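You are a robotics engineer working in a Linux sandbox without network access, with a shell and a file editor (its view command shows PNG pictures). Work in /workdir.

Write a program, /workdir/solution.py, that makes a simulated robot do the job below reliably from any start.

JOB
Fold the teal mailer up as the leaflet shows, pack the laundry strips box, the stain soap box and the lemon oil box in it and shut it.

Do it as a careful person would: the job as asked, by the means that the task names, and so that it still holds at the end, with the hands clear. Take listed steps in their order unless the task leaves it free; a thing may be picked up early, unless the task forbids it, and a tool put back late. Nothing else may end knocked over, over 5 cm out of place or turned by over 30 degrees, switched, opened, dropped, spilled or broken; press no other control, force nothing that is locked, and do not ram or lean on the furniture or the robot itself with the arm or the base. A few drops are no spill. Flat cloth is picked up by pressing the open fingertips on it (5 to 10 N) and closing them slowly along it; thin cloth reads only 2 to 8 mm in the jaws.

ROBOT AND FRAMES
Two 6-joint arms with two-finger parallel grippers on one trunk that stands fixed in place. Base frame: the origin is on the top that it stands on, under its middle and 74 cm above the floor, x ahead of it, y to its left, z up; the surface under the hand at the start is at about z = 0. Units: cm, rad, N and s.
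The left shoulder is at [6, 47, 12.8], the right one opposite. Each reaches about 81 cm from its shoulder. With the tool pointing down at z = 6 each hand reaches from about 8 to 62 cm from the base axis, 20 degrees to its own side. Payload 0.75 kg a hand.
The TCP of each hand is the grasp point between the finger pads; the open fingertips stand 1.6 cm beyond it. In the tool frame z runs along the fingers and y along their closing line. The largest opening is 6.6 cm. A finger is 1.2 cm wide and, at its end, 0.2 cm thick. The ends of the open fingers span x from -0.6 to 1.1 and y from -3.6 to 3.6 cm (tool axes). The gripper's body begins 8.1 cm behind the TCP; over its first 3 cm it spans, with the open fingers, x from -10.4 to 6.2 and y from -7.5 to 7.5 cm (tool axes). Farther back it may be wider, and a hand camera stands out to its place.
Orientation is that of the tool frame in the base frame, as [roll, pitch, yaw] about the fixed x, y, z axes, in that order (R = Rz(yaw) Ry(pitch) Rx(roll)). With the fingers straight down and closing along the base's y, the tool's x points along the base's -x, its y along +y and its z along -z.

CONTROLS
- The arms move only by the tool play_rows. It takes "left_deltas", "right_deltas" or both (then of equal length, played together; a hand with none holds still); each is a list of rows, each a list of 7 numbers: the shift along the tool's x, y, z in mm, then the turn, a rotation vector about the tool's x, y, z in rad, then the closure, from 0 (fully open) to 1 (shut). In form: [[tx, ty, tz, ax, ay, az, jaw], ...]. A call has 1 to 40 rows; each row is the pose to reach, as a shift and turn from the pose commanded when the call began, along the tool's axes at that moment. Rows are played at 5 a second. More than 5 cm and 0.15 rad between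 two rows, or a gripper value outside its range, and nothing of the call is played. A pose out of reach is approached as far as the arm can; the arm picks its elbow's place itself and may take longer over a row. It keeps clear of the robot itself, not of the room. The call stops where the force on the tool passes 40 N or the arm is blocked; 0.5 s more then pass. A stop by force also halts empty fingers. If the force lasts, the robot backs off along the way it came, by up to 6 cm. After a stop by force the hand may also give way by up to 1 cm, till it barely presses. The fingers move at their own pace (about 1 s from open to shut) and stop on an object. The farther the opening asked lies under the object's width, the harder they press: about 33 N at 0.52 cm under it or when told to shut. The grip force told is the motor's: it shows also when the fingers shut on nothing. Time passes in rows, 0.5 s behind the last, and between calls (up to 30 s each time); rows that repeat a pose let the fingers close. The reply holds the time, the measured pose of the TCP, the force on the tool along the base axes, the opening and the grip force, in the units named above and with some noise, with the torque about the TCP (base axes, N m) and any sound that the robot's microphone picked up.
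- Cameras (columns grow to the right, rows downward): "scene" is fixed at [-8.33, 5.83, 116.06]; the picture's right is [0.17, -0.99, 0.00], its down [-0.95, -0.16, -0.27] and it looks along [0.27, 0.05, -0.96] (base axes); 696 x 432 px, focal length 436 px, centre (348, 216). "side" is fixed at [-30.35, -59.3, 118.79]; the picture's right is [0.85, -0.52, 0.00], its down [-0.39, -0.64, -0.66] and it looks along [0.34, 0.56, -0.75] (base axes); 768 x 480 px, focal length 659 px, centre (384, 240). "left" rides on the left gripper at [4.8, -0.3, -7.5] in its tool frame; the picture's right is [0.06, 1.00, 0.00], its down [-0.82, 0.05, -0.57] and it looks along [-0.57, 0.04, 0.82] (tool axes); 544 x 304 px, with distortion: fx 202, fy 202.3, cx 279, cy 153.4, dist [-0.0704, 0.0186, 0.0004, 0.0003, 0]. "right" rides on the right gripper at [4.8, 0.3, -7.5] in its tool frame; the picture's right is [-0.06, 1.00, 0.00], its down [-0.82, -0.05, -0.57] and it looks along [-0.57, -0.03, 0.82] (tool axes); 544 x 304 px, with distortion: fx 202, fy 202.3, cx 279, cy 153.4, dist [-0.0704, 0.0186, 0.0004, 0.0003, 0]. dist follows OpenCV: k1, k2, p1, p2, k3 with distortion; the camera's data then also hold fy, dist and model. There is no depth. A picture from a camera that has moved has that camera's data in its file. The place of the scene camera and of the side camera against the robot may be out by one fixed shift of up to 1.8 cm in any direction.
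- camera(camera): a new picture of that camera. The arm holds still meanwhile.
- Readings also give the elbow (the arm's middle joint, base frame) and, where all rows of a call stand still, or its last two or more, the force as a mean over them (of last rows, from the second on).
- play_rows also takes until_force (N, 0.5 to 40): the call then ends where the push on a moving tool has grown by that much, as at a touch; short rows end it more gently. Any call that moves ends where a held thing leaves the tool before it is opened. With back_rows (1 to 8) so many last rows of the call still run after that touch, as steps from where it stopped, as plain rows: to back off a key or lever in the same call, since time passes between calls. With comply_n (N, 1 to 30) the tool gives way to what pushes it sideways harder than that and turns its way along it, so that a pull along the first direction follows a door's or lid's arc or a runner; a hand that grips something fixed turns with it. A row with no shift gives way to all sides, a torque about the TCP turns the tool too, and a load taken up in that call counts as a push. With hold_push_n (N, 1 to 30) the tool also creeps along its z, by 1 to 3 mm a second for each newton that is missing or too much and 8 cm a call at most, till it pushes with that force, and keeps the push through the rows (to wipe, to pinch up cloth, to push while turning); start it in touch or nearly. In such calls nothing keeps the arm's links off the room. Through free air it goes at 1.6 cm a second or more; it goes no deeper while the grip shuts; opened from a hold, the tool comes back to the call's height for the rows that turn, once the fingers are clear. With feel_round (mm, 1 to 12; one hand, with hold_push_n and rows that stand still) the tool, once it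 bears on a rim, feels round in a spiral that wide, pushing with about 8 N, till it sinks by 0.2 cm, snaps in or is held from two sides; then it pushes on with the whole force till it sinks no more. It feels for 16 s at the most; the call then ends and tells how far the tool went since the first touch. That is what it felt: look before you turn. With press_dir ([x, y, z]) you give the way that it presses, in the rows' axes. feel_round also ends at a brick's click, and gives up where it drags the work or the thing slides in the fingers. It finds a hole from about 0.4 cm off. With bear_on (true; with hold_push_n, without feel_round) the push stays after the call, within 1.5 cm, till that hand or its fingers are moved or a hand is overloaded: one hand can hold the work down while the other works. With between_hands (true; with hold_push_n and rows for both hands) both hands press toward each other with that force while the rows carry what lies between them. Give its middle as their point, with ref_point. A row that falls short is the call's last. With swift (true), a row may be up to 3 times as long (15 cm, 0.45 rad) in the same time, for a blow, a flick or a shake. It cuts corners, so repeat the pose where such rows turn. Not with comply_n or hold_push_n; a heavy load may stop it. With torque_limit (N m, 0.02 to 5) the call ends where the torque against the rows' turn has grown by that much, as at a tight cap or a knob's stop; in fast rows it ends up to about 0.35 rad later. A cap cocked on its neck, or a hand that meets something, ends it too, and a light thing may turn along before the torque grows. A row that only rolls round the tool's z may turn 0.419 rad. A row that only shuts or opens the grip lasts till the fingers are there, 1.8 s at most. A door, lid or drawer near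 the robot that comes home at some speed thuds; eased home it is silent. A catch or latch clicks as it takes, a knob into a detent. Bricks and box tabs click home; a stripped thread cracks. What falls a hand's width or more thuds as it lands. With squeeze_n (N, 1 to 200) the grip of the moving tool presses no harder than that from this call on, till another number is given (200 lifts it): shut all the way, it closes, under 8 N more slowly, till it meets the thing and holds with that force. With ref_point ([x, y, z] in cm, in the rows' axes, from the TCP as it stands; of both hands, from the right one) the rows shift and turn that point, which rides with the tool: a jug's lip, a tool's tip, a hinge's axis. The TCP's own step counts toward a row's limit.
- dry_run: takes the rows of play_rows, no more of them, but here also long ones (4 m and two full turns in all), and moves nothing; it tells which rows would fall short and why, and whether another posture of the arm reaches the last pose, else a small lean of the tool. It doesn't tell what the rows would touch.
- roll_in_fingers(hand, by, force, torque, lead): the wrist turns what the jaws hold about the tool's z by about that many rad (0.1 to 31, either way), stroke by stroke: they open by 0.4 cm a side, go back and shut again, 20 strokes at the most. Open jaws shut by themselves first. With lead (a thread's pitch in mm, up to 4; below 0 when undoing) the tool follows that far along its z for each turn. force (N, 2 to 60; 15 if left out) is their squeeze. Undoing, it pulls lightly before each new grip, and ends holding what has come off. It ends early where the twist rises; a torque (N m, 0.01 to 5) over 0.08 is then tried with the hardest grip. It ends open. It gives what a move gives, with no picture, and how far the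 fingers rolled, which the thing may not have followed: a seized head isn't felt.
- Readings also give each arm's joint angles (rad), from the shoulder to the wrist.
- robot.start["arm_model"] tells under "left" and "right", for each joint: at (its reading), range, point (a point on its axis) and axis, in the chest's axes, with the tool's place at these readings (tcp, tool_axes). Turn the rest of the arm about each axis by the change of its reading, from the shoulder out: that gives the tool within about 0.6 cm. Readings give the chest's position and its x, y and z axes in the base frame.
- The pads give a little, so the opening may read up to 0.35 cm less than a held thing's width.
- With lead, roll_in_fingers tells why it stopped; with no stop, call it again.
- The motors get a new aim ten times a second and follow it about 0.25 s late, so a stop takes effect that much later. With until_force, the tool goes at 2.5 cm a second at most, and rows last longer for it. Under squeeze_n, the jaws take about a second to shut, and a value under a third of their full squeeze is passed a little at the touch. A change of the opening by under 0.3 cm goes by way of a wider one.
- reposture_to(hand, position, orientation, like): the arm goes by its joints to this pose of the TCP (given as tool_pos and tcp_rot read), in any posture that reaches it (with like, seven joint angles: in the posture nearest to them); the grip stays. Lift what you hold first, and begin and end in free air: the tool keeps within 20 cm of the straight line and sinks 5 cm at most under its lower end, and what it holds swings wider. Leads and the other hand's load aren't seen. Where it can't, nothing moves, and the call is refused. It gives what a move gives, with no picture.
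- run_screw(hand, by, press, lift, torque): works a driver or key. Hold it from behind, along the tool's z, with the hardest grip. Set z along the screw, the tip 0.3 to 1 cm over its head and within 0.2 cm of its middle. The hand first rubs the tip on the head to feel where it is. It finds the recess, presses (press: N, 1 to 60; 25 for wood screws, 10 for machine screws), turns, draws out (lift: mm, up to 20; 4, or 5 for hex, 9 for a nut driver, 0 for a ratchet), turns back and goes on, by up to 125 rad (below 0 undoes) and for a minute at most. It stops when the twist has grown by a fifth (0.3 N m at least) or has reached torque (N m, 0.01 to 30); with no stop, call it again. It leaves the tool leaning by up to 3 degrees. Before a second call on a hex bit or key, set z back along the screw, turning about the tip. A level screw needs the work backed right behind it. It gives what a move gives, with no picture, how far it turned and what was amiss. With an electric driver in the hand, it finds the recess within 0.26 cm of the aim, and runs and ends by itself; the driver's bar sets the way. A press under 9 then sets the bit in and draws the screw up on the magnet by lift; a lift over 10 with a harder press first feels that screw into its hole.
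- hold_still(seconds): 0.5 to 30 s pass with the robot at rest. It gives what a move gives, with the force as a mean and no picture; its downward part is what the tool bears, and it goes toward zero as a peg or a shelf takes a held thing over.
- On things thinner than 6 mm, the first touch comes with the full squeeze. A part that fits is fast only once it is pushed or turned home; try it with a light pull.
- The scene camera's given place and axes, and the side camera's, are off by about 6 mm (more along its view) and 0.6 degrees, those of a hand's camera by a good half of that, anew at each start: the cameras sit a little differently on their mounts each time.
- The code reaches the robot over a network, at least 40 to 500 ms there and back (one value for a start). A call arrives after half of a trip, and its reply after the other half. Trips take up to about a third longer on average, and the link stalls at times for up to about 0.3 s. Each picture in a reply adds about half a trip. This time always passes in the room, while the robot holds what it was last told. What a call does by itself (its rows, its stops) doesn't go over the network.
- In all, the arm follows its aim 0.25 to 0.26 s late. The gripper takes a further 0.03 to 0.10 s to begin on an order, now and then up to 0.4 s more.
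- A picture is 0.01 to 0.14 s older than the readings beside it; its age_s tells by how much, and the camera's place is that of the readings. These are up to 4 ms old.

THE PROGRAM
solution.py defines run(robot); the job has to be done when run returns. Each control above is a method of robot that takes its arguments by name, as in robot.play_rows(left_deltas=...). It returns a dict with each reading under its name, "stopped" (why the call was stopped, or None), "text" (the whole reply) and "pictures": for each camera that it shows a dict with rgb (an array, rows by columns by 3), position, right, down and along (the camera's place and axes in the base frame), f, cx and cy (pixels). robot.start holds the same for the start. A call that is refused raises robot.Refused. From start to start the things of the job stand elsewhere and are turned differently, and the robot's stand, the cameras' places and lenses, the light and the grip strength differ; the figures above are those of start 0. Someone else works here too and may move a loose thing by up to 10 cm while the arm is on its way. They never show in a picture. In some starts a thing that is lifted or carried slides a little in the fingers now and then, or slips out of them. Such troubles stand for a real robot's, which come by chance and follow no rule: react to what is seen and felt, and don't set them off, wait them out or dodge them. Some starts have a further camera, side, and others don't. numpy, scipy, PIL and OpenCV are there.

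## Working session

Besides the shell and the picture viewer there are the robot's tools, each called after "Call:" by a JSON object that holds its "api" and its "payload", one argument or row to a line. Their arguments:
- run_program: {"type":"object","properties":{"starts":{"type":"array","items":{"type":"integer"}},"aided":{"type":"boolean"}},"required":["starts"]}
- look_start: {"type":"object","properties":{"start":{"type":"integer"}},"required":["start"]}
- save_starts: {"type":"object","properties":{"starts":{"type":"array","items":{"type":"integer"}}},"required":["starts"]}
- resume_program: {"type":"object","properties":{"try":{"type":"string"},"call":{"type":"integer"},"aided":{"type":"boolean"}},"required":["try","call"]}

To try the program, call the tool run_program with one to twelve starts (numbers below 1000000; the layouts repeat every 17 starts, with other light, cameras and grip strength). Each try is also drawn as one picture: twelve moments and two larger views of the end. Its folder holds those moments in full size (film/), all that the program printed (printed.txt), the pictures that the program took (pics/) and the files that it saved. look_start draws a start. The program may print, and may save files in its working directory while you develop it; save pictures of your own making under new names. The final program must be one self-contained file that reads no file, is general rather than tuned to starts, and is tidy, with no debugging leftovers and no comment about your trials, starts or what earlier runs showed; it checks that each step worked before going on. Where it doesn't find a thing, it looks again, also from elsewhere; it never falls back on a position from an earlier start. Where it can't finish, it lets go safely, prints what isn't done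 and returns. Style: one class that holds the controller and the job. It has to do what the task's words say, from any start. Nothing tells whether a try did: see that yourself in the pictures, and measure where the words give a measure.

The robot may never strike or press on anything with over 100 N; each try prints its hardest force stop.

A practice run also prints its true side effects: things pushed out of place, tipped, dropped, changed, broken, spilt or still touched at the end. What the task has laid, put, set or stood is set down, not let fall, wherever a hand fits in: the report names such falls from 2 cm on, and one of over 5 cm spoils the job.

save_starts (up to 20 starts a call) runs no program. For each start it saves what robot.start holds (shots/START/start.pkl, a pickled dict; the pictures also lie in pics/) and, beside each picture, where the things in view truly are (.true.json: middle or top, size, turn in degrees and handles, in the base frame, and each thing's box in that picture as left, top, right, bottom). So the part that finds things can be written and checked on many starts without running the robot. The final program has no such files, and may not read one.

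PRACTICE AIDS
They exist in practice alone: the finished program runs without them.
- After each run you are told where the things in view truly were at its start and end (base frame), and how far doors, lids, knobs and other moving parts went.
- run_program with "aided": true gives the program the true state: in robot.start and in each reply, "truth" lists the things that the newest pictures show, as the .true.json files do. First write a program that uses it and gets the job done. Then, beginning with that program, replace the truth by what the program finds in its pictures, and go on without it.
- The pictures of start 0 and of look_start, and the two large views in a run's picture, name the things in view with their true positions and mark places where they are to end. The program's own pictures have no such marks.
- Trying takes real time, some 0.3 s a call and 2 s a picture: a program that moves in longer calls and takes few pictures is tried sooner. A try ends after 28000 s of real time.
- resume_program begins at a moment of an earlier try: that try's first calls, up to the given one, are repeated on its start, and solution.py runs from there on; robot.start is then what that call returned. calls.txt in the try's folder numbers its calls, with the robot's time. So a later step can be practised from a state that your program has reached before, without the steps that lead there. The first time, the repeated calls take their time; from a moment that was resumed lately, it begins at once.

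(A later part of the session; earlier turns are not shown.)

View /workdir/tmp/m0.png

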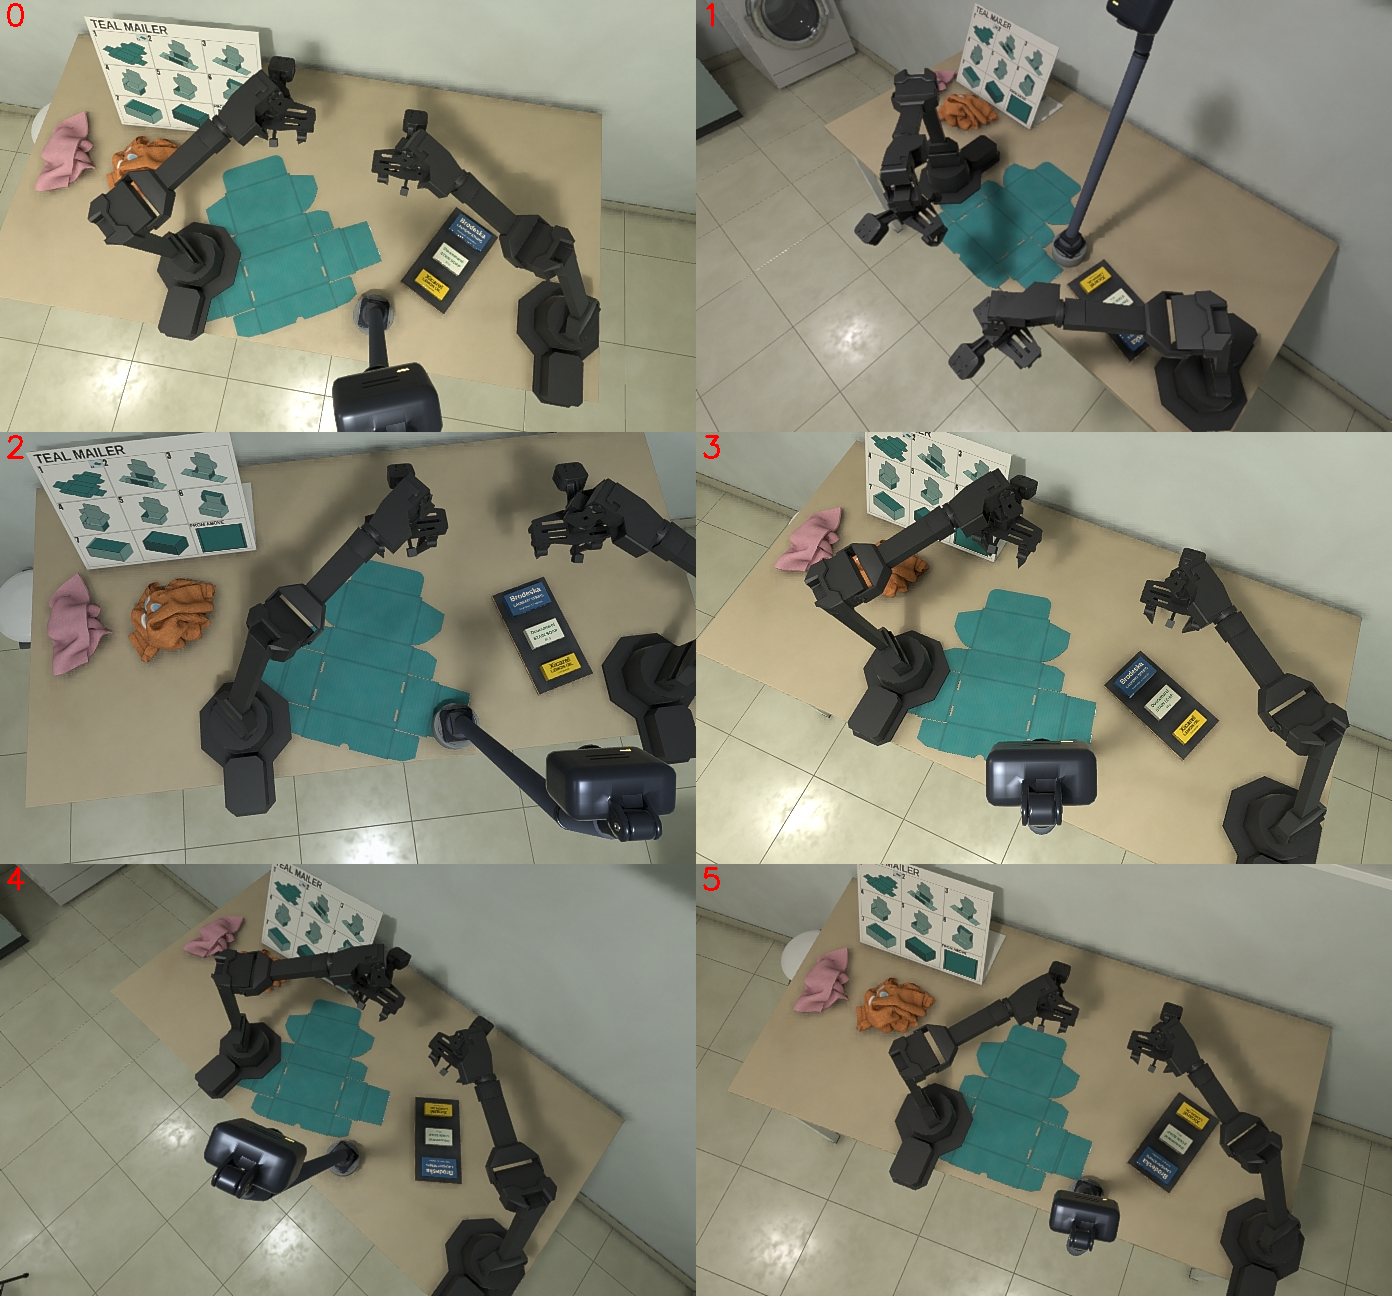

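View /workdir/tmp/m1.png

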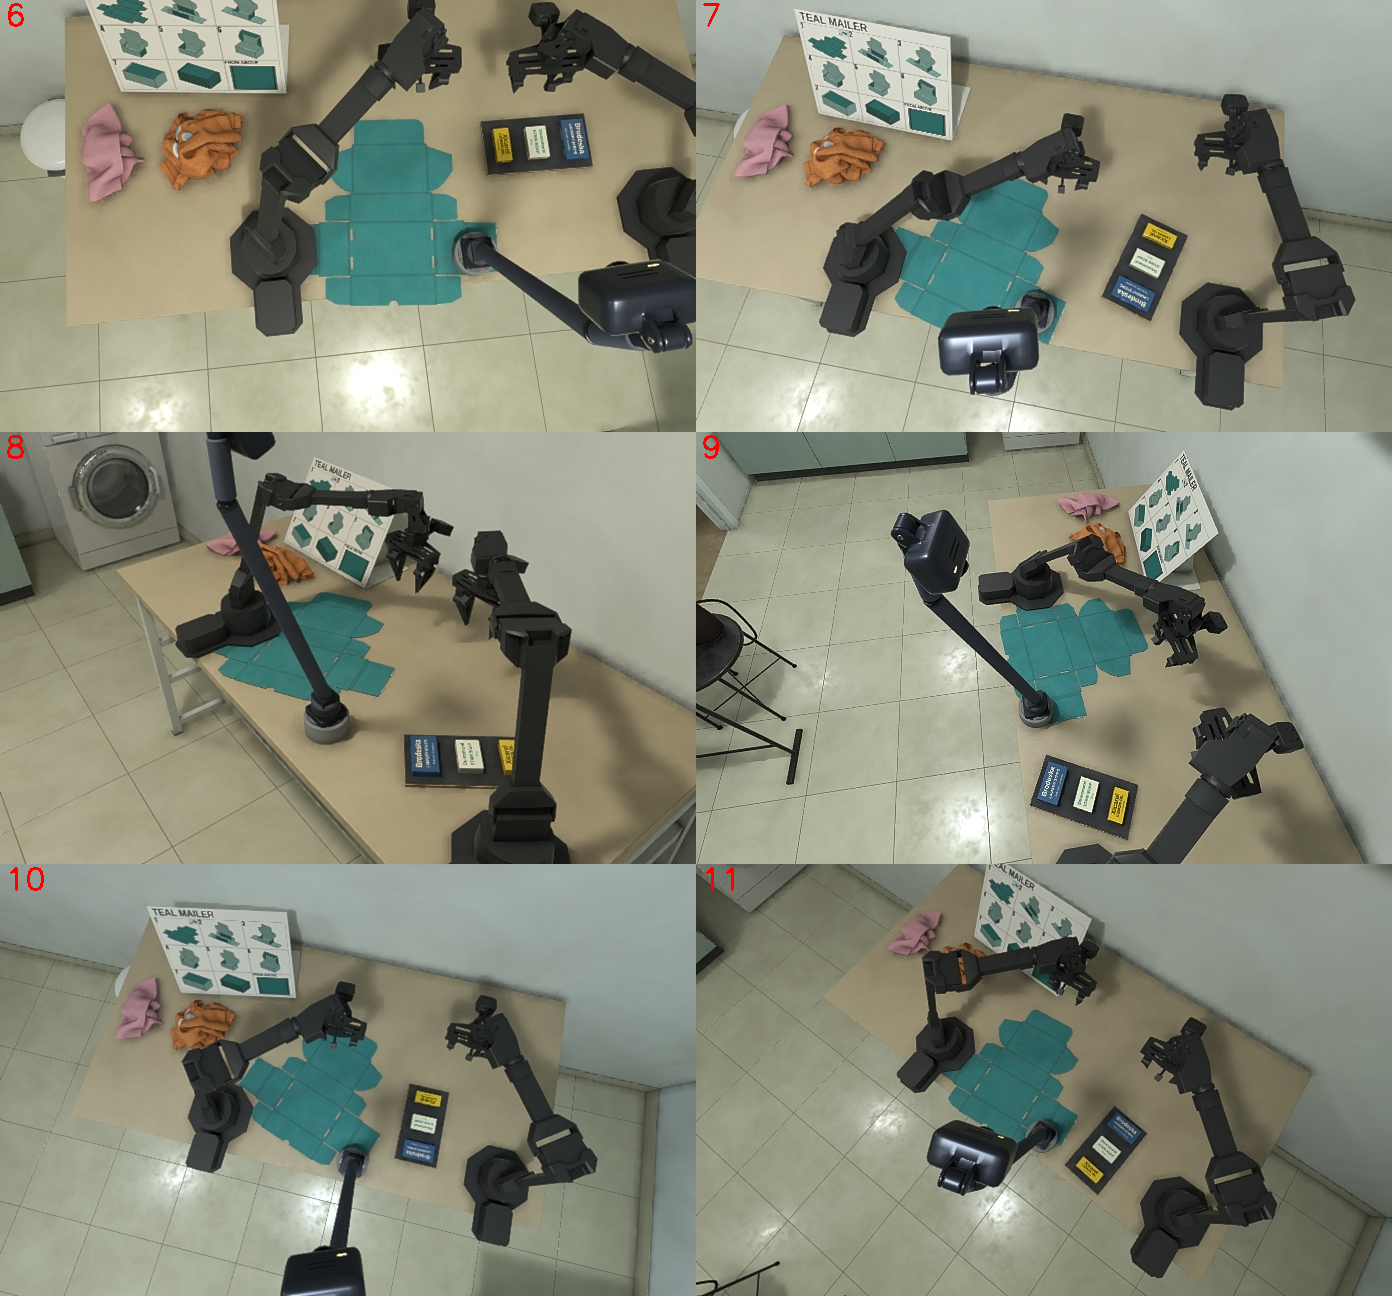

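View /workdir/tmp/m2.png

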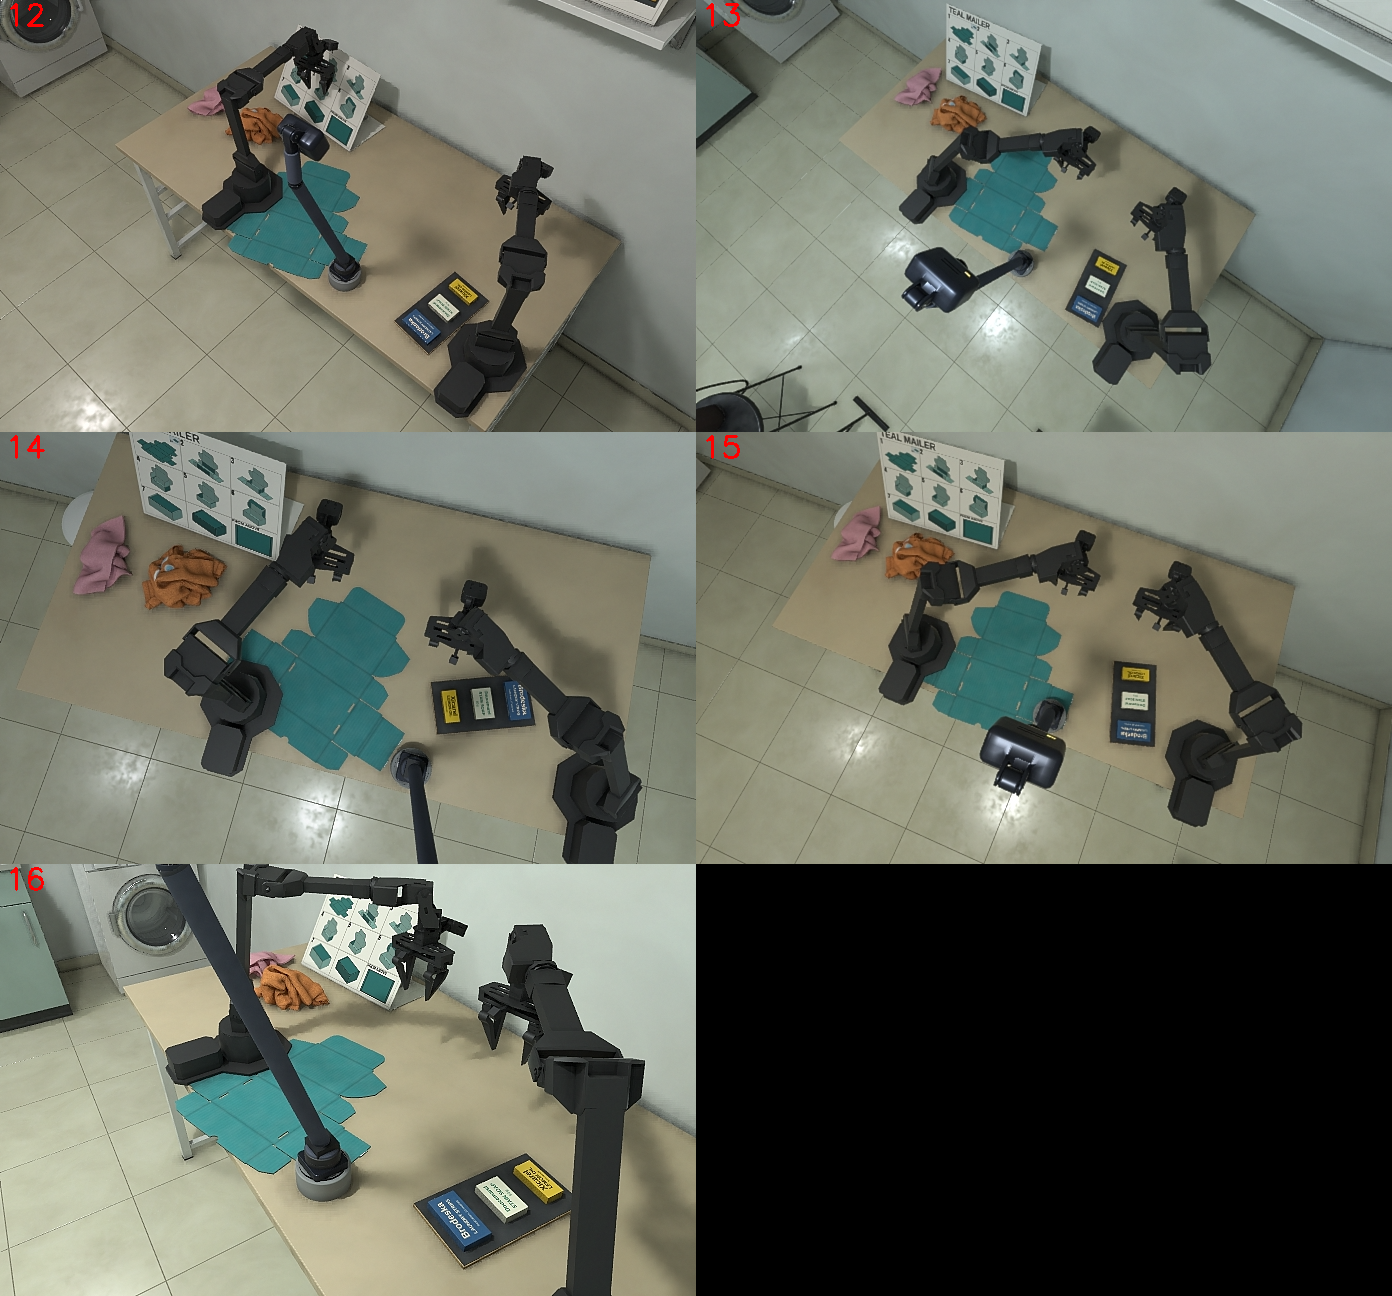

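```bash
cd /workdir; python3 -c "
import pickle, numpy as np, cv2, json
s=pickle.load(open('shots/2/start.pkl','rb'))
im=s['pictures']['scene']['rgb'][:,:,::-1]
cv2.imwrite('tmp/a.png',cv2.resize(im[0:145,20:270],None,fx=5,fy=5,interpolation=cv2.INTER_CUBIC))
s=pickle.load(open('shots/6/start.pkl','rb'))
im=s['pictures']['scene']['rgb'][:,:,::-1]
cv2.imwrite('tmp/b.png',cv2.resize(im[100:330,260:520],None,fx=4,fy=4,interpolation=cv2.INTER_CUBIC))
ims=[]
for i in [1,2,5,7,12,16]:
    s=pickle.load(open(f'shots/{i}/start.pkl','rb'))
    im=s['pictures']['side']['rgb'][:,:,::-1].copy()
    cv2.putText(im,str(i),(5,25),0,1,(0,0,255),2); ims.append(im)
g=ims
cv2.imwrite(f'tmp/c.png',np.vstack([np.hstack(g[0:2]),np.hstack(g[2:4]),np.hstack(g[4:6])]))
"; cat shots/6/pics/000_scene.true.json | python3 -c "
import json,sys
for t in json.load(sys.stdin)['things']: print(t)"
```

```text
{'name': 'teal mailer', 'centre': [3.7, 18.8, 0.2], 'size': [20.6, 12.8, 0.3], 'yaw': -95.0, 'tilt': 0, 'foot_top_z': [0.0, 0.3], 'box': [349, 221, 437, 276]}
{'name': 'laundry strips box', 'centre': [25.3, -28.4, 1.7], 'size': [10.0, 5.4, 1.6], 'yaw': 179.0, 'tilt': 0, 'foot_top_z': [0.9, 2.5], 'box': [558, 119, 589, 161]}
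{'name': 'teal mailer inside', 'top': [4.1, 18.8, 0.3], 'size': [16.2, 10.1], 'yaw': -95.0}
{'name': 'stain soap box', 'centre': [25.6, -19.3, 1.8], 'size': [7.8, 4.8, 1.7], 'yaw': 179.0, 'tilt': 0, 'foot_top_z': [0.9, 2.6], 'box': [524, 126, 550, 160]}
{'name': 'lemon oil box', 'centre': [25.8, -10.8, 1.8], 'size': [8.2, 3.6, 1.7], 'yaw': 179.0, 'tilt': 0, 'foot_top_z': [0.9, 2.6], 'box': [492, 128, 513, 163]}
{'name': 'small black board', 'centre': [25.6, -19.6, 0.5], 'size': [14.0, 26.0, 0.9], 'yaw': 179.0, 'tilt': 0, 'foot_top_z': [0.0, 0.9], 'box': [480, 113, 593, 176]}
{'name': 'teal mailer tuck flap', 'centre': [32.7, 16.1, 0.2], 'handles': [[35.1, 15.9, 0.2]], 'moves': 'turns', 'axis': [-0.09, -1.0, 0.0], 'pivot': [29.5, 16.4, 0.2], 'now': -0.0, 'shut_open': [90.0, 0.0], 'box': [354, 119, 424, 145]}
{'name': 'teal mailer right lid wing', 'centre': [22.3, 5.1, 0.2], 'handles': [[23.3, 2.3, 0.2]], 'moves': 'turns', 'axis': [-1.0, 0.09, 0.0], 'pivot': [22.3, 7.8, 0.2], 'now': 0.0, 'shut_open': [90.0, 0.0], 'box': [427, 146, 453, 192]}
{'name': 'teal mailer lid', 'centre': [23.3, 17.0, 0.2], 'moves': 'turns', 'axis': [-0.09, -1.0, 0.0], 'pivot': [17.1, 17.6, 0.2], 'now': -0.0, 'shut_open': [90.0, 0.0], 'box': [352, 143, 429, 194]}
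{'name': 'teal mailer left lid wing', 'centre': [24.5, 28.8, 0.2], 'handles': [[26.0, 31.4, 0.2]], 'moves': 'turns', 'axis': [1.0, -0.09, 0.0], 'pivot': [24.0, 26.1, 0.2], 'now': 0.0, 'shut_open': [90.0, 0.0], 'box': [327, 147, 353, 193]}
{'name': 'teal mailer back wall', 'centre': [13.6, 17.9, 0.2], 'moves': 'turns', 'axis': [-0.09, -1.0, 0.0], 'pivot': [10.0, 18.2, 0.2], 'now': -0.0, 'shut_open': [90.0, 0.0], 'box': [349, 192, 433, 222]}
{'name': 'teal mailer right back ear', 'centre': [12.3, 5.1, 0.2], 'handles': [[11.6, 2.8, 0.2]], 'moves': 'turns', 'axis': [-1.0, 0.09, 0.0], 'pivot': [12.7, 7.9, 0.2], 'now': 0.0, 'shut_open': [90.0, 0.0], 'box': [432, 193, 458, 220]}
{'name': 'teal mailer left back ear', 'centre': [14.6, 30.7, 0.2], 'handles': [[14.5, 33.1, 0.2]], 'moves': 'turns', 'axis': [1.0, -0.09, 0.0], 'pivot': [14.6, 27.8, 0.2], 'now': 0.0, 'shut_open': [90.0, 0.0], 'box': [325, 195, 350, 222]}
{'name': 'teal mailer right inner wall', 'centre': [1.7, -2.7, 0.2], 'handles': [[1.4, -5.4, 0.2]], 'moves': 'turns', 'axis': [-1.0, 0.09, 0.0], 'pivot': [2.0, 0.8, 0.2], 'now': 0.0, 'shut_open': [90.0, 0.0], 'box': [467, 222, 498, 272]}
{'name': 'teal mailer right wall top', 'centre': [2.0, 1.1, 0.2], 'moves': 'turns', 'axis': [-1.0, 0.09, 0.0], 'pivot': [2.1, 1.5, 0.2], 'now': 0.0, 'shut_open': [90.0, 0.0], 'box': [464, 222, 467, 235]}
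{'name': 'teal mailer right outer wall', 'centre': [2.4, 5.0, 0.2], 'moves': 'turns', 'axis': [-1.0, 0.09, 0.0], 'pivot': [2.7, 8.5, 0.2], 'now': 0.0, 'shut_open': [90.0, 0.0], 'box': [434, 220, 465, 275]}
```

View /workdir/tmp/a.png

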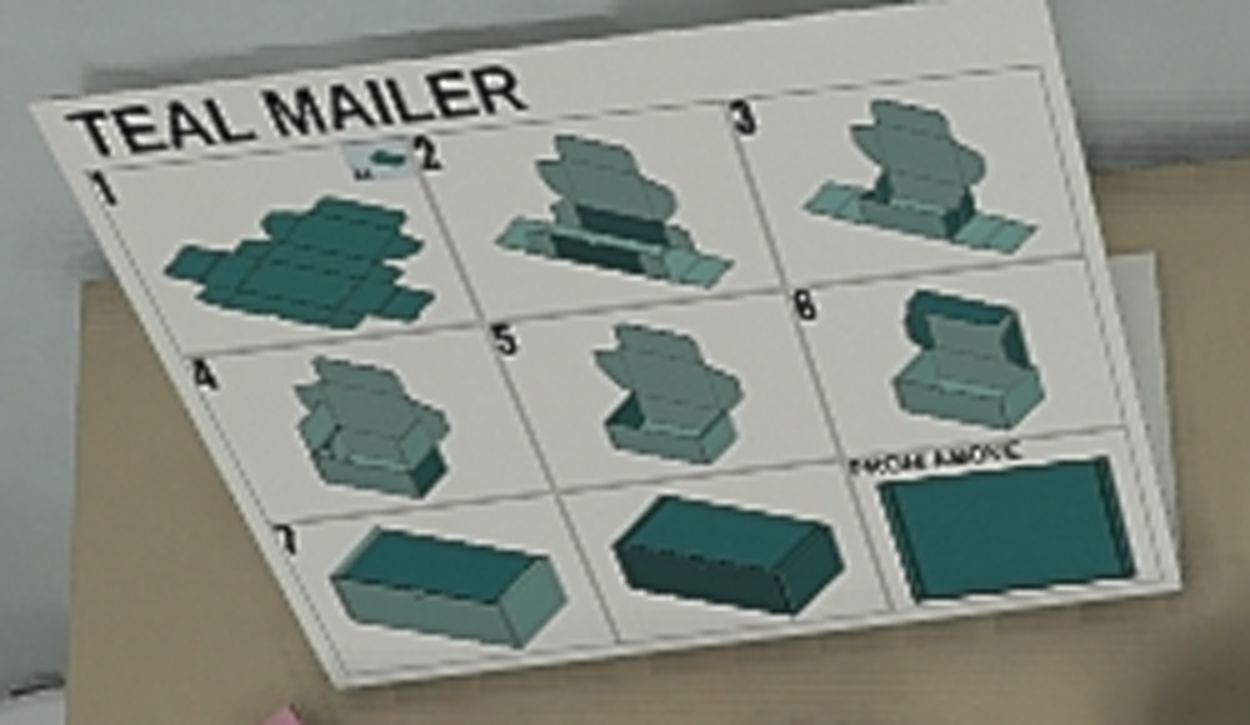

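View /workdir/tmp/b.png

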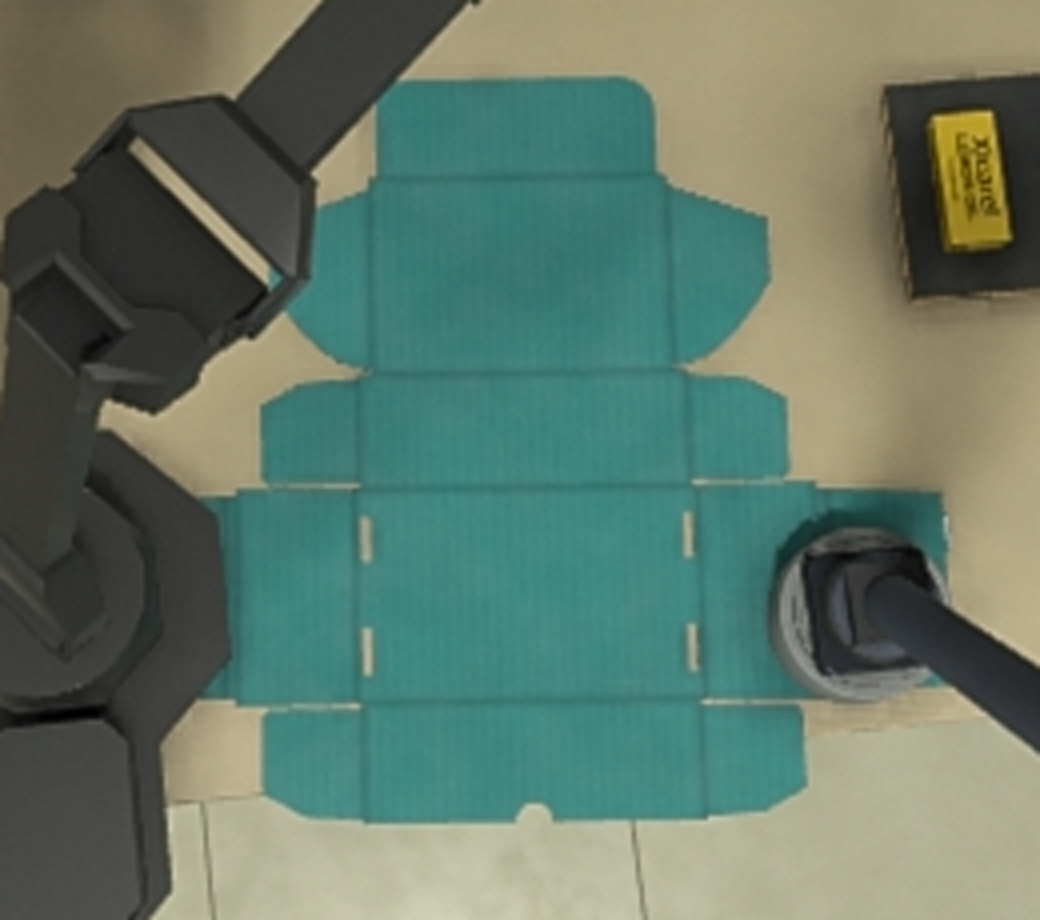

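View /workdir/tmp/c.png

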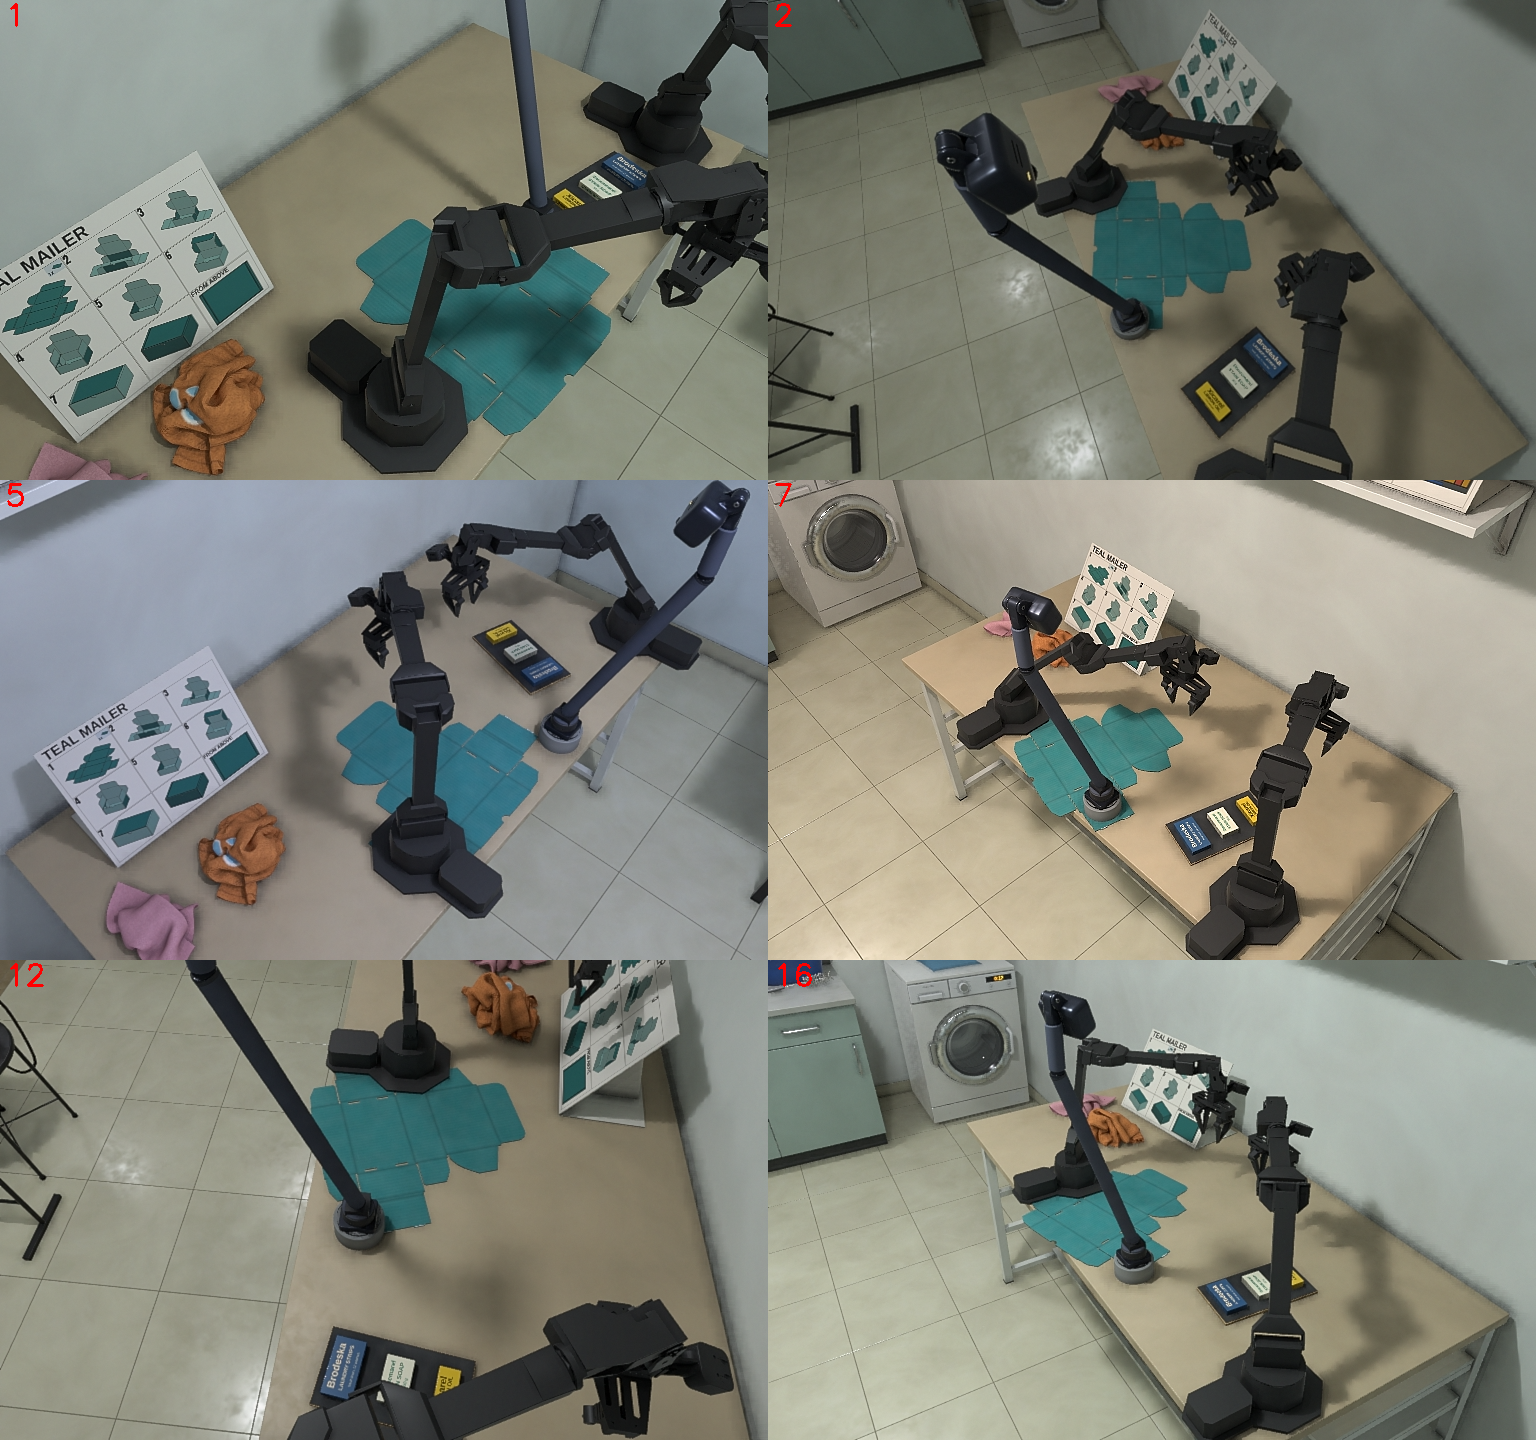

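```bash
cd /workdir; cat > tmp/geo.py <<'E'
import json,glob,numpy as np,collections
D=collections.defaultdict(list)
for i in range(17):
    T={}
    for f in glob.glob(f'shots/{i}/pics/*.true.json'):
        for t in json.load(open(f))['things']: T[t['name']]=t
    m=T['teal mailer']; c=np.array(m['centre'][:2])
    d=np.array(T['teal mailer tuck flap']['handles'][0][:2])-c if 'teal mailer tuck flap' in T else None
    if d is None: continue
    v=d/np.linalg.norm(d); u=np.array([v[1],-v[0]])
    for n,t in T.items():
        if 'pivot' in t:
            f=lambda p:[(np.array(p[:2])-c)@u,(np.array(p[:2])-c)@v]
            D[n].append(f(t['pivot'])+f(t['centre'])+(f(t['handles'][0]) if 'handles' in t else [0,0]))
for n in sorted(D): print(n,len(D[n]),np.round(np.mean(D[n],0),2))
E
python3 tmp/geo.py
cat > solution.py <<'E'
import os, sys, time
import numpy as np
from scipy.spatial.transform import Rotation as Rot
def run(robot):
    print(os.getcwd(), os.path.exists('/workdir/tmp/geo.py'), [a for a in dir(robot) if not a.startswith('_')])
    r=robot.start
    print(r.get('truth'))
    def show(r):
        print(r['text']); print(list(r), list(r.get('pictures',{})))
    r=robot.play_rows(left_deltas=[[0,0,0,0,0,0,0]]*2); show(r)
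    r=robot.dry_run(right_deltas=[[0,400,0,0,0,0,0]]); print(r)
    R=Rot.from_euler('xyz',[np.pi,0,np.pi])*Rot.from_rotvec([0,-0.6,0])
    r=robot.reposture_to(hand='left',position=[36,44,22],orientation=list(R.as_euler('xyz'))); show(r)
    r=robot.camera(camera='left'); show(r)
    r=robot.camera(camera='side')
E
```

```text
teal mailer back wall 16 [-0.01  6.4   0.01  9.96  0.    0.  ]
teal mailer front wall 1 [-0.04 -6.4  -0.03 -9.85  0.    0.  ]
teal mailer left back ear 9 [ -9.97  10.02 -12.87   9.8  -15.19   9.4 ]
teal mailer left lid wing 15 [ -9.19  19.57 -11.86  19.8  -14.59  21.1 ]
teal mailer left outer wall 3 [-1.036e+01 -1.000e-02 -1.391e+01  0.000e+00  0.000e+00  0.000e+00]
teal mailer left wall top 2 [-1.744e+01 -1.000e-02 -1.782e+01  1.000e-02  0.000e+00  0.000e+00]
teal mailer lid 16 [-1.000e-02  1.350e+01  1.000e-02  1.974e+01  0.000e+00  0.000e+00]
teal mailer right back ear 15 [ 9.98 10.02 12.87  9.8  15.18  9.42]
teal mailer right front ear 6 [ 10.02 -10.    12.87  -9.79  15.2   -9.41]
teal mailer right inner wall 13 [ 1.809e+01  0.000e+00  2.161e+01 -1.000e-02  2.432e+01 -4.000e-02]
teal mailer right lid wing 16 [ 9.2  19.57 11.88 19.8  14.61 21.08]
teal mailer right outer wall 14 [ 1.032e+01 -2.000e-02  1.388e+01 -1.000e-02  0.000e+00  0.000e+00]
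teal mailer right wall top 11 [ 1.742e+01  0.000e+00  1.777e+01 -1.000e-02  0.000e+00  0.000e+00]
teal mailer tuck flap 16 [1.000e-02 2.597e+01 2.000e-02 2.917e+01 0.000e+00 3.157e+01]
```

Call:
{"api": "run_program", "payload": {
  "starts": [0],
  "aided": true
}}

```text
start 0: the program ran to its end; ended at 3 s after 5 calls; force stops 0; side effects: none; picture: runs/002_start0/film.png
truly, at the start (base frame, cm): teal mailer middle [7.3, 24.5, 0.2], turned -61.0 degrees; laundry strips box middle [25.5, -22.2, 1.7], turned -119.0 degrees; teal mailer inside top [7.7, 24.7, 0.3], turned -61.0 degrees; stain soap box middle [17.6, -17.9, 1.8], turned -119.0 degrees; lemon oil box middle [10.1, -13.8, 1.8], turned -119.0 degrees; teal mailer right inner wall middle [17.8, 5.5, 0.2], turned to 0.0 degrees (shut 90.0, open 0.0); teal mailer right wall top middle [15.9, 8.9, 0.2], turned to 0.0 degrees (shut 90.0, open 0.0); teal mailer right lid wing middle [30.4, 23.6, 0.2], turned to 0.0 degrees (shut 90.0, open 0.0); small black board middle [17.8, -18.0, 0.5], turned -119.0 degrees; teal mailer right outer wall middle [14.0, 12.3, 0.2], turned to 0.0 degrees (shut 90.0, open 0.0); teal mailer right back ear middle [22.1, 17.9, 0.2], turned to 0.0 degrees (shut 90.0, open 0.0); teal mailer lid middle [24.6, 34.0, 0.2], turned to -0.0 degrees (shut 90.0, open 0.0); teal mailer tuck flap middle [32.9, 38.5, 0.2], turned to -0.0 degrees (shut 90.0, open 0.0); teal mailer back wall middle [16.1, 29.3, 0.2], turned to -0.0 degrees (shut 90.0, open 0.0); teal mailer right front ear middle [4.9, 8.5, 0.2], turned to -0.0 degrees (shut 90.0, open 0.0); teal mailer left lid wing middle [19.0, 44.4, 0.2], turned to 0.0 degrees (shut 90.0, open 0.0)
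truly, at the end (base frame, cm): teal mailer middle [7.3, 24.5, 0.2], turned -61.0 degrees; laundry strips box middle [25.5, -22.2, 1.7], turned -119.0 degrees; teal mailer inside top [7.7, 24.7, 0.3], turned -61.0 degrees; stain soap box middle [17.6, -17.9, 1.8], turned -119.0 degrees; lemon oil box middle [10.1, -13.8, 1.8], turned -119.0 degrees; teal mailer tuck flap middle [32.9, 38.5, 0.2], turned to -0.0 degrees (shut 90.0, open 0.0); leaflet middle [51.9, 58.7, 13.3], turned -86.0 degrees; teal mailer right inner wall middle [17.8, 5.5, 0.2], turned to 0.0 degrees (shut 90.0, open 0.0); teal mailer lid middle [24.6, 34.0, 0.2], turned to -0.0 degrees (shut 90.0, open 0.0); teal mailer left lid wing middle [19.0, 44.4, 0.2], turned to 0.0 degrees (shut 90.0, open 0.0); teal mailer right wall top middle [15.9, 8.9, 0.2], turned to 0.0 degrees (shut 90.0, open 0.0); small black board middle [17.8, -18.0, 0.5], turned -119.0 degrees; teal mailer right lid wing middle [30.4, 23.6, 0.2], turned to 0.0 degrees (shut 90.0, open 0.0); teal mailer right outer wall middle [14.0, 12.3, 0.2], turned to 0.0 degrees (shut 90.0, open 0.0); teal mailer right back ear middle [22.1, 17.9, 0.2], turned to 0.0 degrees (shut 90.0, open 0.0); orange t-shirt middle [28.6, 67.3, 3.1]
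truly, parts that move: teal mailer right inner wall turns from 90 (shut) to 0 (open) degrees: 0 at the start, 0 to 0 on the way, 0 at the end; teal mailer right wall top turns from 90 (shut) to 0 (open) degrees: 0 at the start, 0 to 0 on the way, 0 at the end; teal mailer right lid wing turns from 90 (shut) to 0 (open) degrees: 0 at the start, 0 to 0 on the way, 0 at the end; teal mailer right outer wall turns from 90 (shut) to 0 (open) degrees: 0 at the start, 0 to 0 on the way, 0 at the end; teal mailer right back ear turns from 90 (shut) to 0 (open) degrees: 0 at the start, 0 to 0 on the way, 0 at the end; teal mailer lid turns from 90 (shut) to 0 (open) degrees: -0 at the start, -0 to -0 on the way, -0 at the end; teal mailer tuck flap turns from 90 (shut) to 0 (open) degrees: -0 at the start, -0 to -0 on the way, -0 at the end; teal mailer back wall turns from 90 (shut) to 0 (open) degrees: -0 at the start, -0 to -0 on the way, -0 at the end
l', 'centre': [14.0, 12.3, 0.2], 'moves': 'turns', 'axis': [-0.88, -0.48, 0.0], 'pivot': [12.3, 15.4, 0.2], 'now': 0.0, 'shut_open': [90.0, 0.0]}, {'name': 'teal mailer right back ear', 'centre': [22.1, 17.9, 0.2], 'handles': [[22.9, 15.7, 0.2]], 'moves': 'turns', 'axis': [-0.88, -0.48, 0.0], 'pivot': [20.9, 20.5, 0.2], 'now': 0.0, 'shut_open': [90.0, 0.0]}, {'name': 'teal mailer lid', 'centre': [24.6, 34.0, 0.2], 'moves': 'turns', 'axis': [0.48, -0.88, 0.0], 'pivot': [19.2, 31.0, 0.2], 'now': -0.0, 'shut_open': [90.0, 0.0]}, {'name': 'teal mailer tuck flap', 'centre': [32.9, 38.5, 0.2], 'handles': [[35.0, 39.7, 0.2]], 'moves': 'turns', 'axis': [0.48, -0.88, 0.0], 'pivot': [30.1, 37.0, 0.2], 'now': -0.0, 'shut_open': [90.0, 0.0]}, {'name': 'teal mailer back wall', 'centre': [16.1, 29.3, 0.2], 'moves': 'turns', 'axis': [0.48, -0.88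, 0.0], 'pivot': [12.9, 27.6, 0.2], 'now': -0.0, 'shut_open': [90.0, 0.0]}, {'name': 'teal mailer right front ear', 'centre': [4.9, 8.5, 0.2], 'handles': [[6.4, 6.6, 0.2]], 'moves': 'turns', 'axis': [-0.88, -0.48, 0.0], 'pivot': [3.4, 10.9, 0.2], 'now': -0.0, 'shut_open': [90.0, 0.0]}, {'name': 'teal mailer left lid wing', 'centre': [19.0, 44.4, 0.2], 'handles': [[18.8, 47.4, 0.2]], 'moves': 'turns', 'axis': [0.88, 0.48, 0.0], 'pivot': [20.1, 42.0, 0.2], 'now': 0.0, 'shut_open': [90.0, 0.0]}], 'pictures': {}}
time_s: 2.9
left_tool_pos: [35.98, 43.9, 21.52]
left_tcp_rot: [-3.14, 0.578, -3.138]
left_force: [3.8, -0.4, 1.6]
left_wrist_torque: [0.0, 0.11, 0.01]
left_grip_width: 6.56
left_gripper_force: 0.0
left_joint angles: [0.162, -0.546, 0.0, 2.227, -0.115, 0.894, 0.211]
left_elbow: [-4.3, 48.74, 41.41]
right_tool_pos: [28.9, -1.6, 23.02]
right_tcp_rot: [-3.126, -0.006, -3.138]
right_force: [2.7, 3.3, 1.8]
right_wrist_torque: [-0.05, 0.08, -0.02]
right_grip_width: 6.6
right_gripper_force: 0.1
right_joint angles: [1.105, 0.649, 0.0, 0.583, -0.002, 1.925, 1.1]
right_elbow: [16.39, -26.75, 33.03]
chest position: [0.02, -0.01, 12.79]
chest axes: [[1.0, 0.0, 0.0], [0.0, 1.0, 0.0], [0.0, 0.0, 1.0]]
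['stopped', 'text', 'time_s', 'left_tool_pos', 'left_tcp_rot', 'left_force', 'left_wrist_torque', 'left_grip_width', 'left_gripper_force', 'left_joint angles', 'left_elbow', 'right_tool_pos', 'right_tcp_rot', 'right_force', 'right_wrist_torque', 'right_grip_width', 'right_gripper_force', 'right_joint angles', 'right_elbow', 'chest position', 'chest axes', 'truth', 'pictures'] []
taken
['stopped', 'text', 'taken', 'truth', 'pictures'] ['left']
```

```bash
cd /workdir; find runs/002_start0 -type f | head -40; cut -c1-300 runs/002_start0/printed.txt | head -40; cat runs/002_start0/calls.txt | cut -c1-300; grep -n "row" runs/002_start0/printed.txt | cut -c1-600
```

```text
runs/002_start0/film/01_0s.png
runs/002_start0/film/03_0s.png
runs/002_start0/film/11_3s.png
runs/002_start0/film/07_3s.png
runs/002_start0/film/10_3s.png
runs/002_start0/film/06_3s.png
runs/002_start0/film/02_0s.png
runs/002_start0/film/09_3s.png
runs/002_start0/film/00_0s.png
runs/002_start0/film/04_0s.png
runs/002_start0/film/08_3s.png
runs/002_start0/film/05_0s.png
runs/002_start0/calls.txt
runs/002_start0/solution.py
runs/002_start0/printed.txt
runs/002_start0/pics/000_scene.png
runs/002_start0/pics/005_side.png
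runs/002_start0/pics/000_left.json
runs/002_start0/pics/000_left.png
runs/002_start0/pics/000_scene.json
runs/002_start0/pics/004_left.json
runs/002_start0/pics/004_left.png
runs/002_start0/pics/005_side.json
runs/002_start0/pics/000_right.png
runs/002_start0/pics/000_side.json
runs/002_start0/pics/000_right.json
runs/002_start0/pics/000_side.png
runs/002_start0/film.png
/workdir/runs/002_start0 True ['Refused', 'start']
[{'name': 'teal mailer', 'centre': [7.3, 24.5, 0.2], 'size': [20.6, 12.8, 0.3], 'yaw': -61.0, 'tilt': 0, 'foot_top_z': [0.0, 0.3]}, {'name': 'laundry strips box', 'centre': [25.5, -22.2, 1.7], 'size': [10.0, 5.4, 1.6], 'yaw': -119.0, 'tilt': 0, 'foot_top_z': [0.9, 2.5]}, {'name': 'teal mailer inside
time_s: 1.0
left_tool_pos: [32.12, 26.84, 29.31]
left_tcp_rot: [3.131, -0.012, 3.14]
left_force: [-1.5, 0.5, -2.0]
left_mean force: [-1.25, 1.26, -1.47]
left_wrist_torque: [-0.08, -0.04, 0.0]
left_grip_width: 6.56
left_gripper_force: 0.0
left_joint angles: [0.658, -0.066, 0.0, 1.431, 0.0, 1.792, 0.656]
left_elbow: [9.17, 44.59, 42.87]
right_tool_pos: [28.9, -1.6, 23.04]
right_tcp_rot: [-3.126, -0.006, -3.138]
right_force: [2.2, 4.5, 2.7]
right_mean force: [1.58, 4.08, 2.27]
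right_wrist_torque: [-0.08, 0.08, -0.04]
right_grip_width: 6.6
right_gripper_force: 0.1
right_joint angles: [1.105, 0.649, 0.0, 0.583, -0.002, 1.925, 1.1]
right_elbow: [16.39, -26.75, 33.03]
left joints allow a turn about the tool's z of: [3.665, -2.269]
chest position: [0.02, -0.01, 12.79]
chest axes: [[1.0, 0.0, 0.0], [0.0, 1.0, 0.0], [0.0, 0.0, 1.0]]
['stopped', 'text', 'time_s', 'left_tool_pos', 'left_tcp_rot', 'left_force', 'left_mean force', 'left_wrist_torque', 'left_grip_width', 'left_gripper_force', 'left_joint angles', 'left_elbow', 'right_tool_pos', 'right_tcp_rot', 'right_force', 'right_mean force', 'right_wrist_torque', 'right_grip_wid
{'stopped': None, 'text': 'right hand would fall short: row 1 (row 1: the arm is stretched; short by 38.6 cm and 0.0 rad; no clear posture reaches the last pose from here)', 'right hand would fall short': 'row 1 (row 1: the arm is stretched; short by 38.6 cm and 0.0 rad; no clear posture reaches the
time_s: 2.9
left_tool_pos: [35.98, 43.9, 21.52]
left_tcp_rot: [-3.14, 0.578, -3.138]
left_force: [3.8, -0.4, 1.6]
left_wrist_torque: [0.0, 0.11, 0.01]
left_grip_width: 6.56
left_gripper_force: 0.0
left_joint angles: [0.162, -0.546, 0.0, 2.227, -0.115, 0.894, 0.211]
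left_elbow: [-4.3, 48.74, 41.41]
right_tool_pos: [28.9, -1.6, 23.02]
right_tcp_rot: [-3.126, -0.006, -3.138]
right_force: [2.7, 3.3, 1.8]
right_wrist_torque: [-0.05, 0.08, -0.02]
right_grip_width: 6.6
1 1.0 s play_rows
2 1.1 s dry_run
3 2.9 s reposture_to
4 2.9 s camera
5 3.0 s camera
26:{'stopped': None, 'text': 'right hand would fall short: row 1 (row 1: the arm is stretched; short by 38.6 cm and 0.0 rad; no clear posture reaches the last pose from here)', 'right hand would fall short': 'row 1 (row 1: the arm is stretched; short by 38.6 cm and 0.0 rad; no clear posture reaches the last pose from here)', 'truth': [{'name': 'teal mailer', 'centre': [7.3, 24.5, 0.2], 'size': [20.6, 12.8, 0.3], 'yaw': -61.0, 'tilt': 0, 'foot_top_z': [0.0, 0.3]}, {'name': 'laundry strips box', 'centre': [25.5, -22.2, 1.7], 'size': [10.0, 5.4, 1.6], 'yaw': -119.0, 'tilt': 0, 'foot_top_z': [0.9,
```

View /workdir/runs/002_start0/film.png

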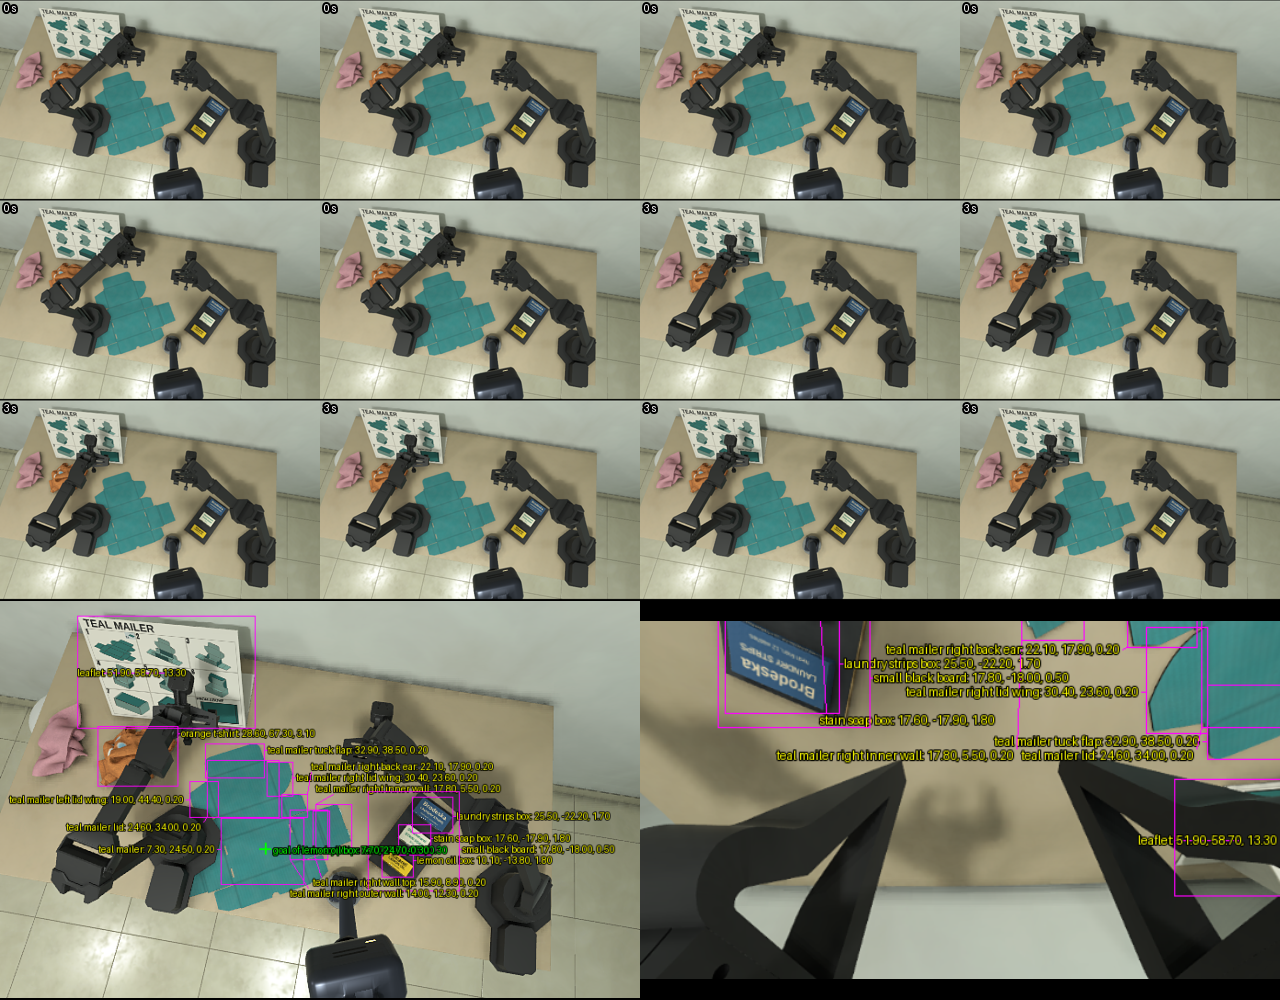

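```bash
cd /workdir; python3 -c "
import cv2,numpy as np
a=cv2.imread('runs/002_start0/pics/004_left.png')[::-1,::-1]
cv2.imwrite('tmp/a.png',cv2.resize(a,None,fx=2,fy=2,interpolation=cv2.INTER_CUBIC))
"
```

```text
(no output)
```

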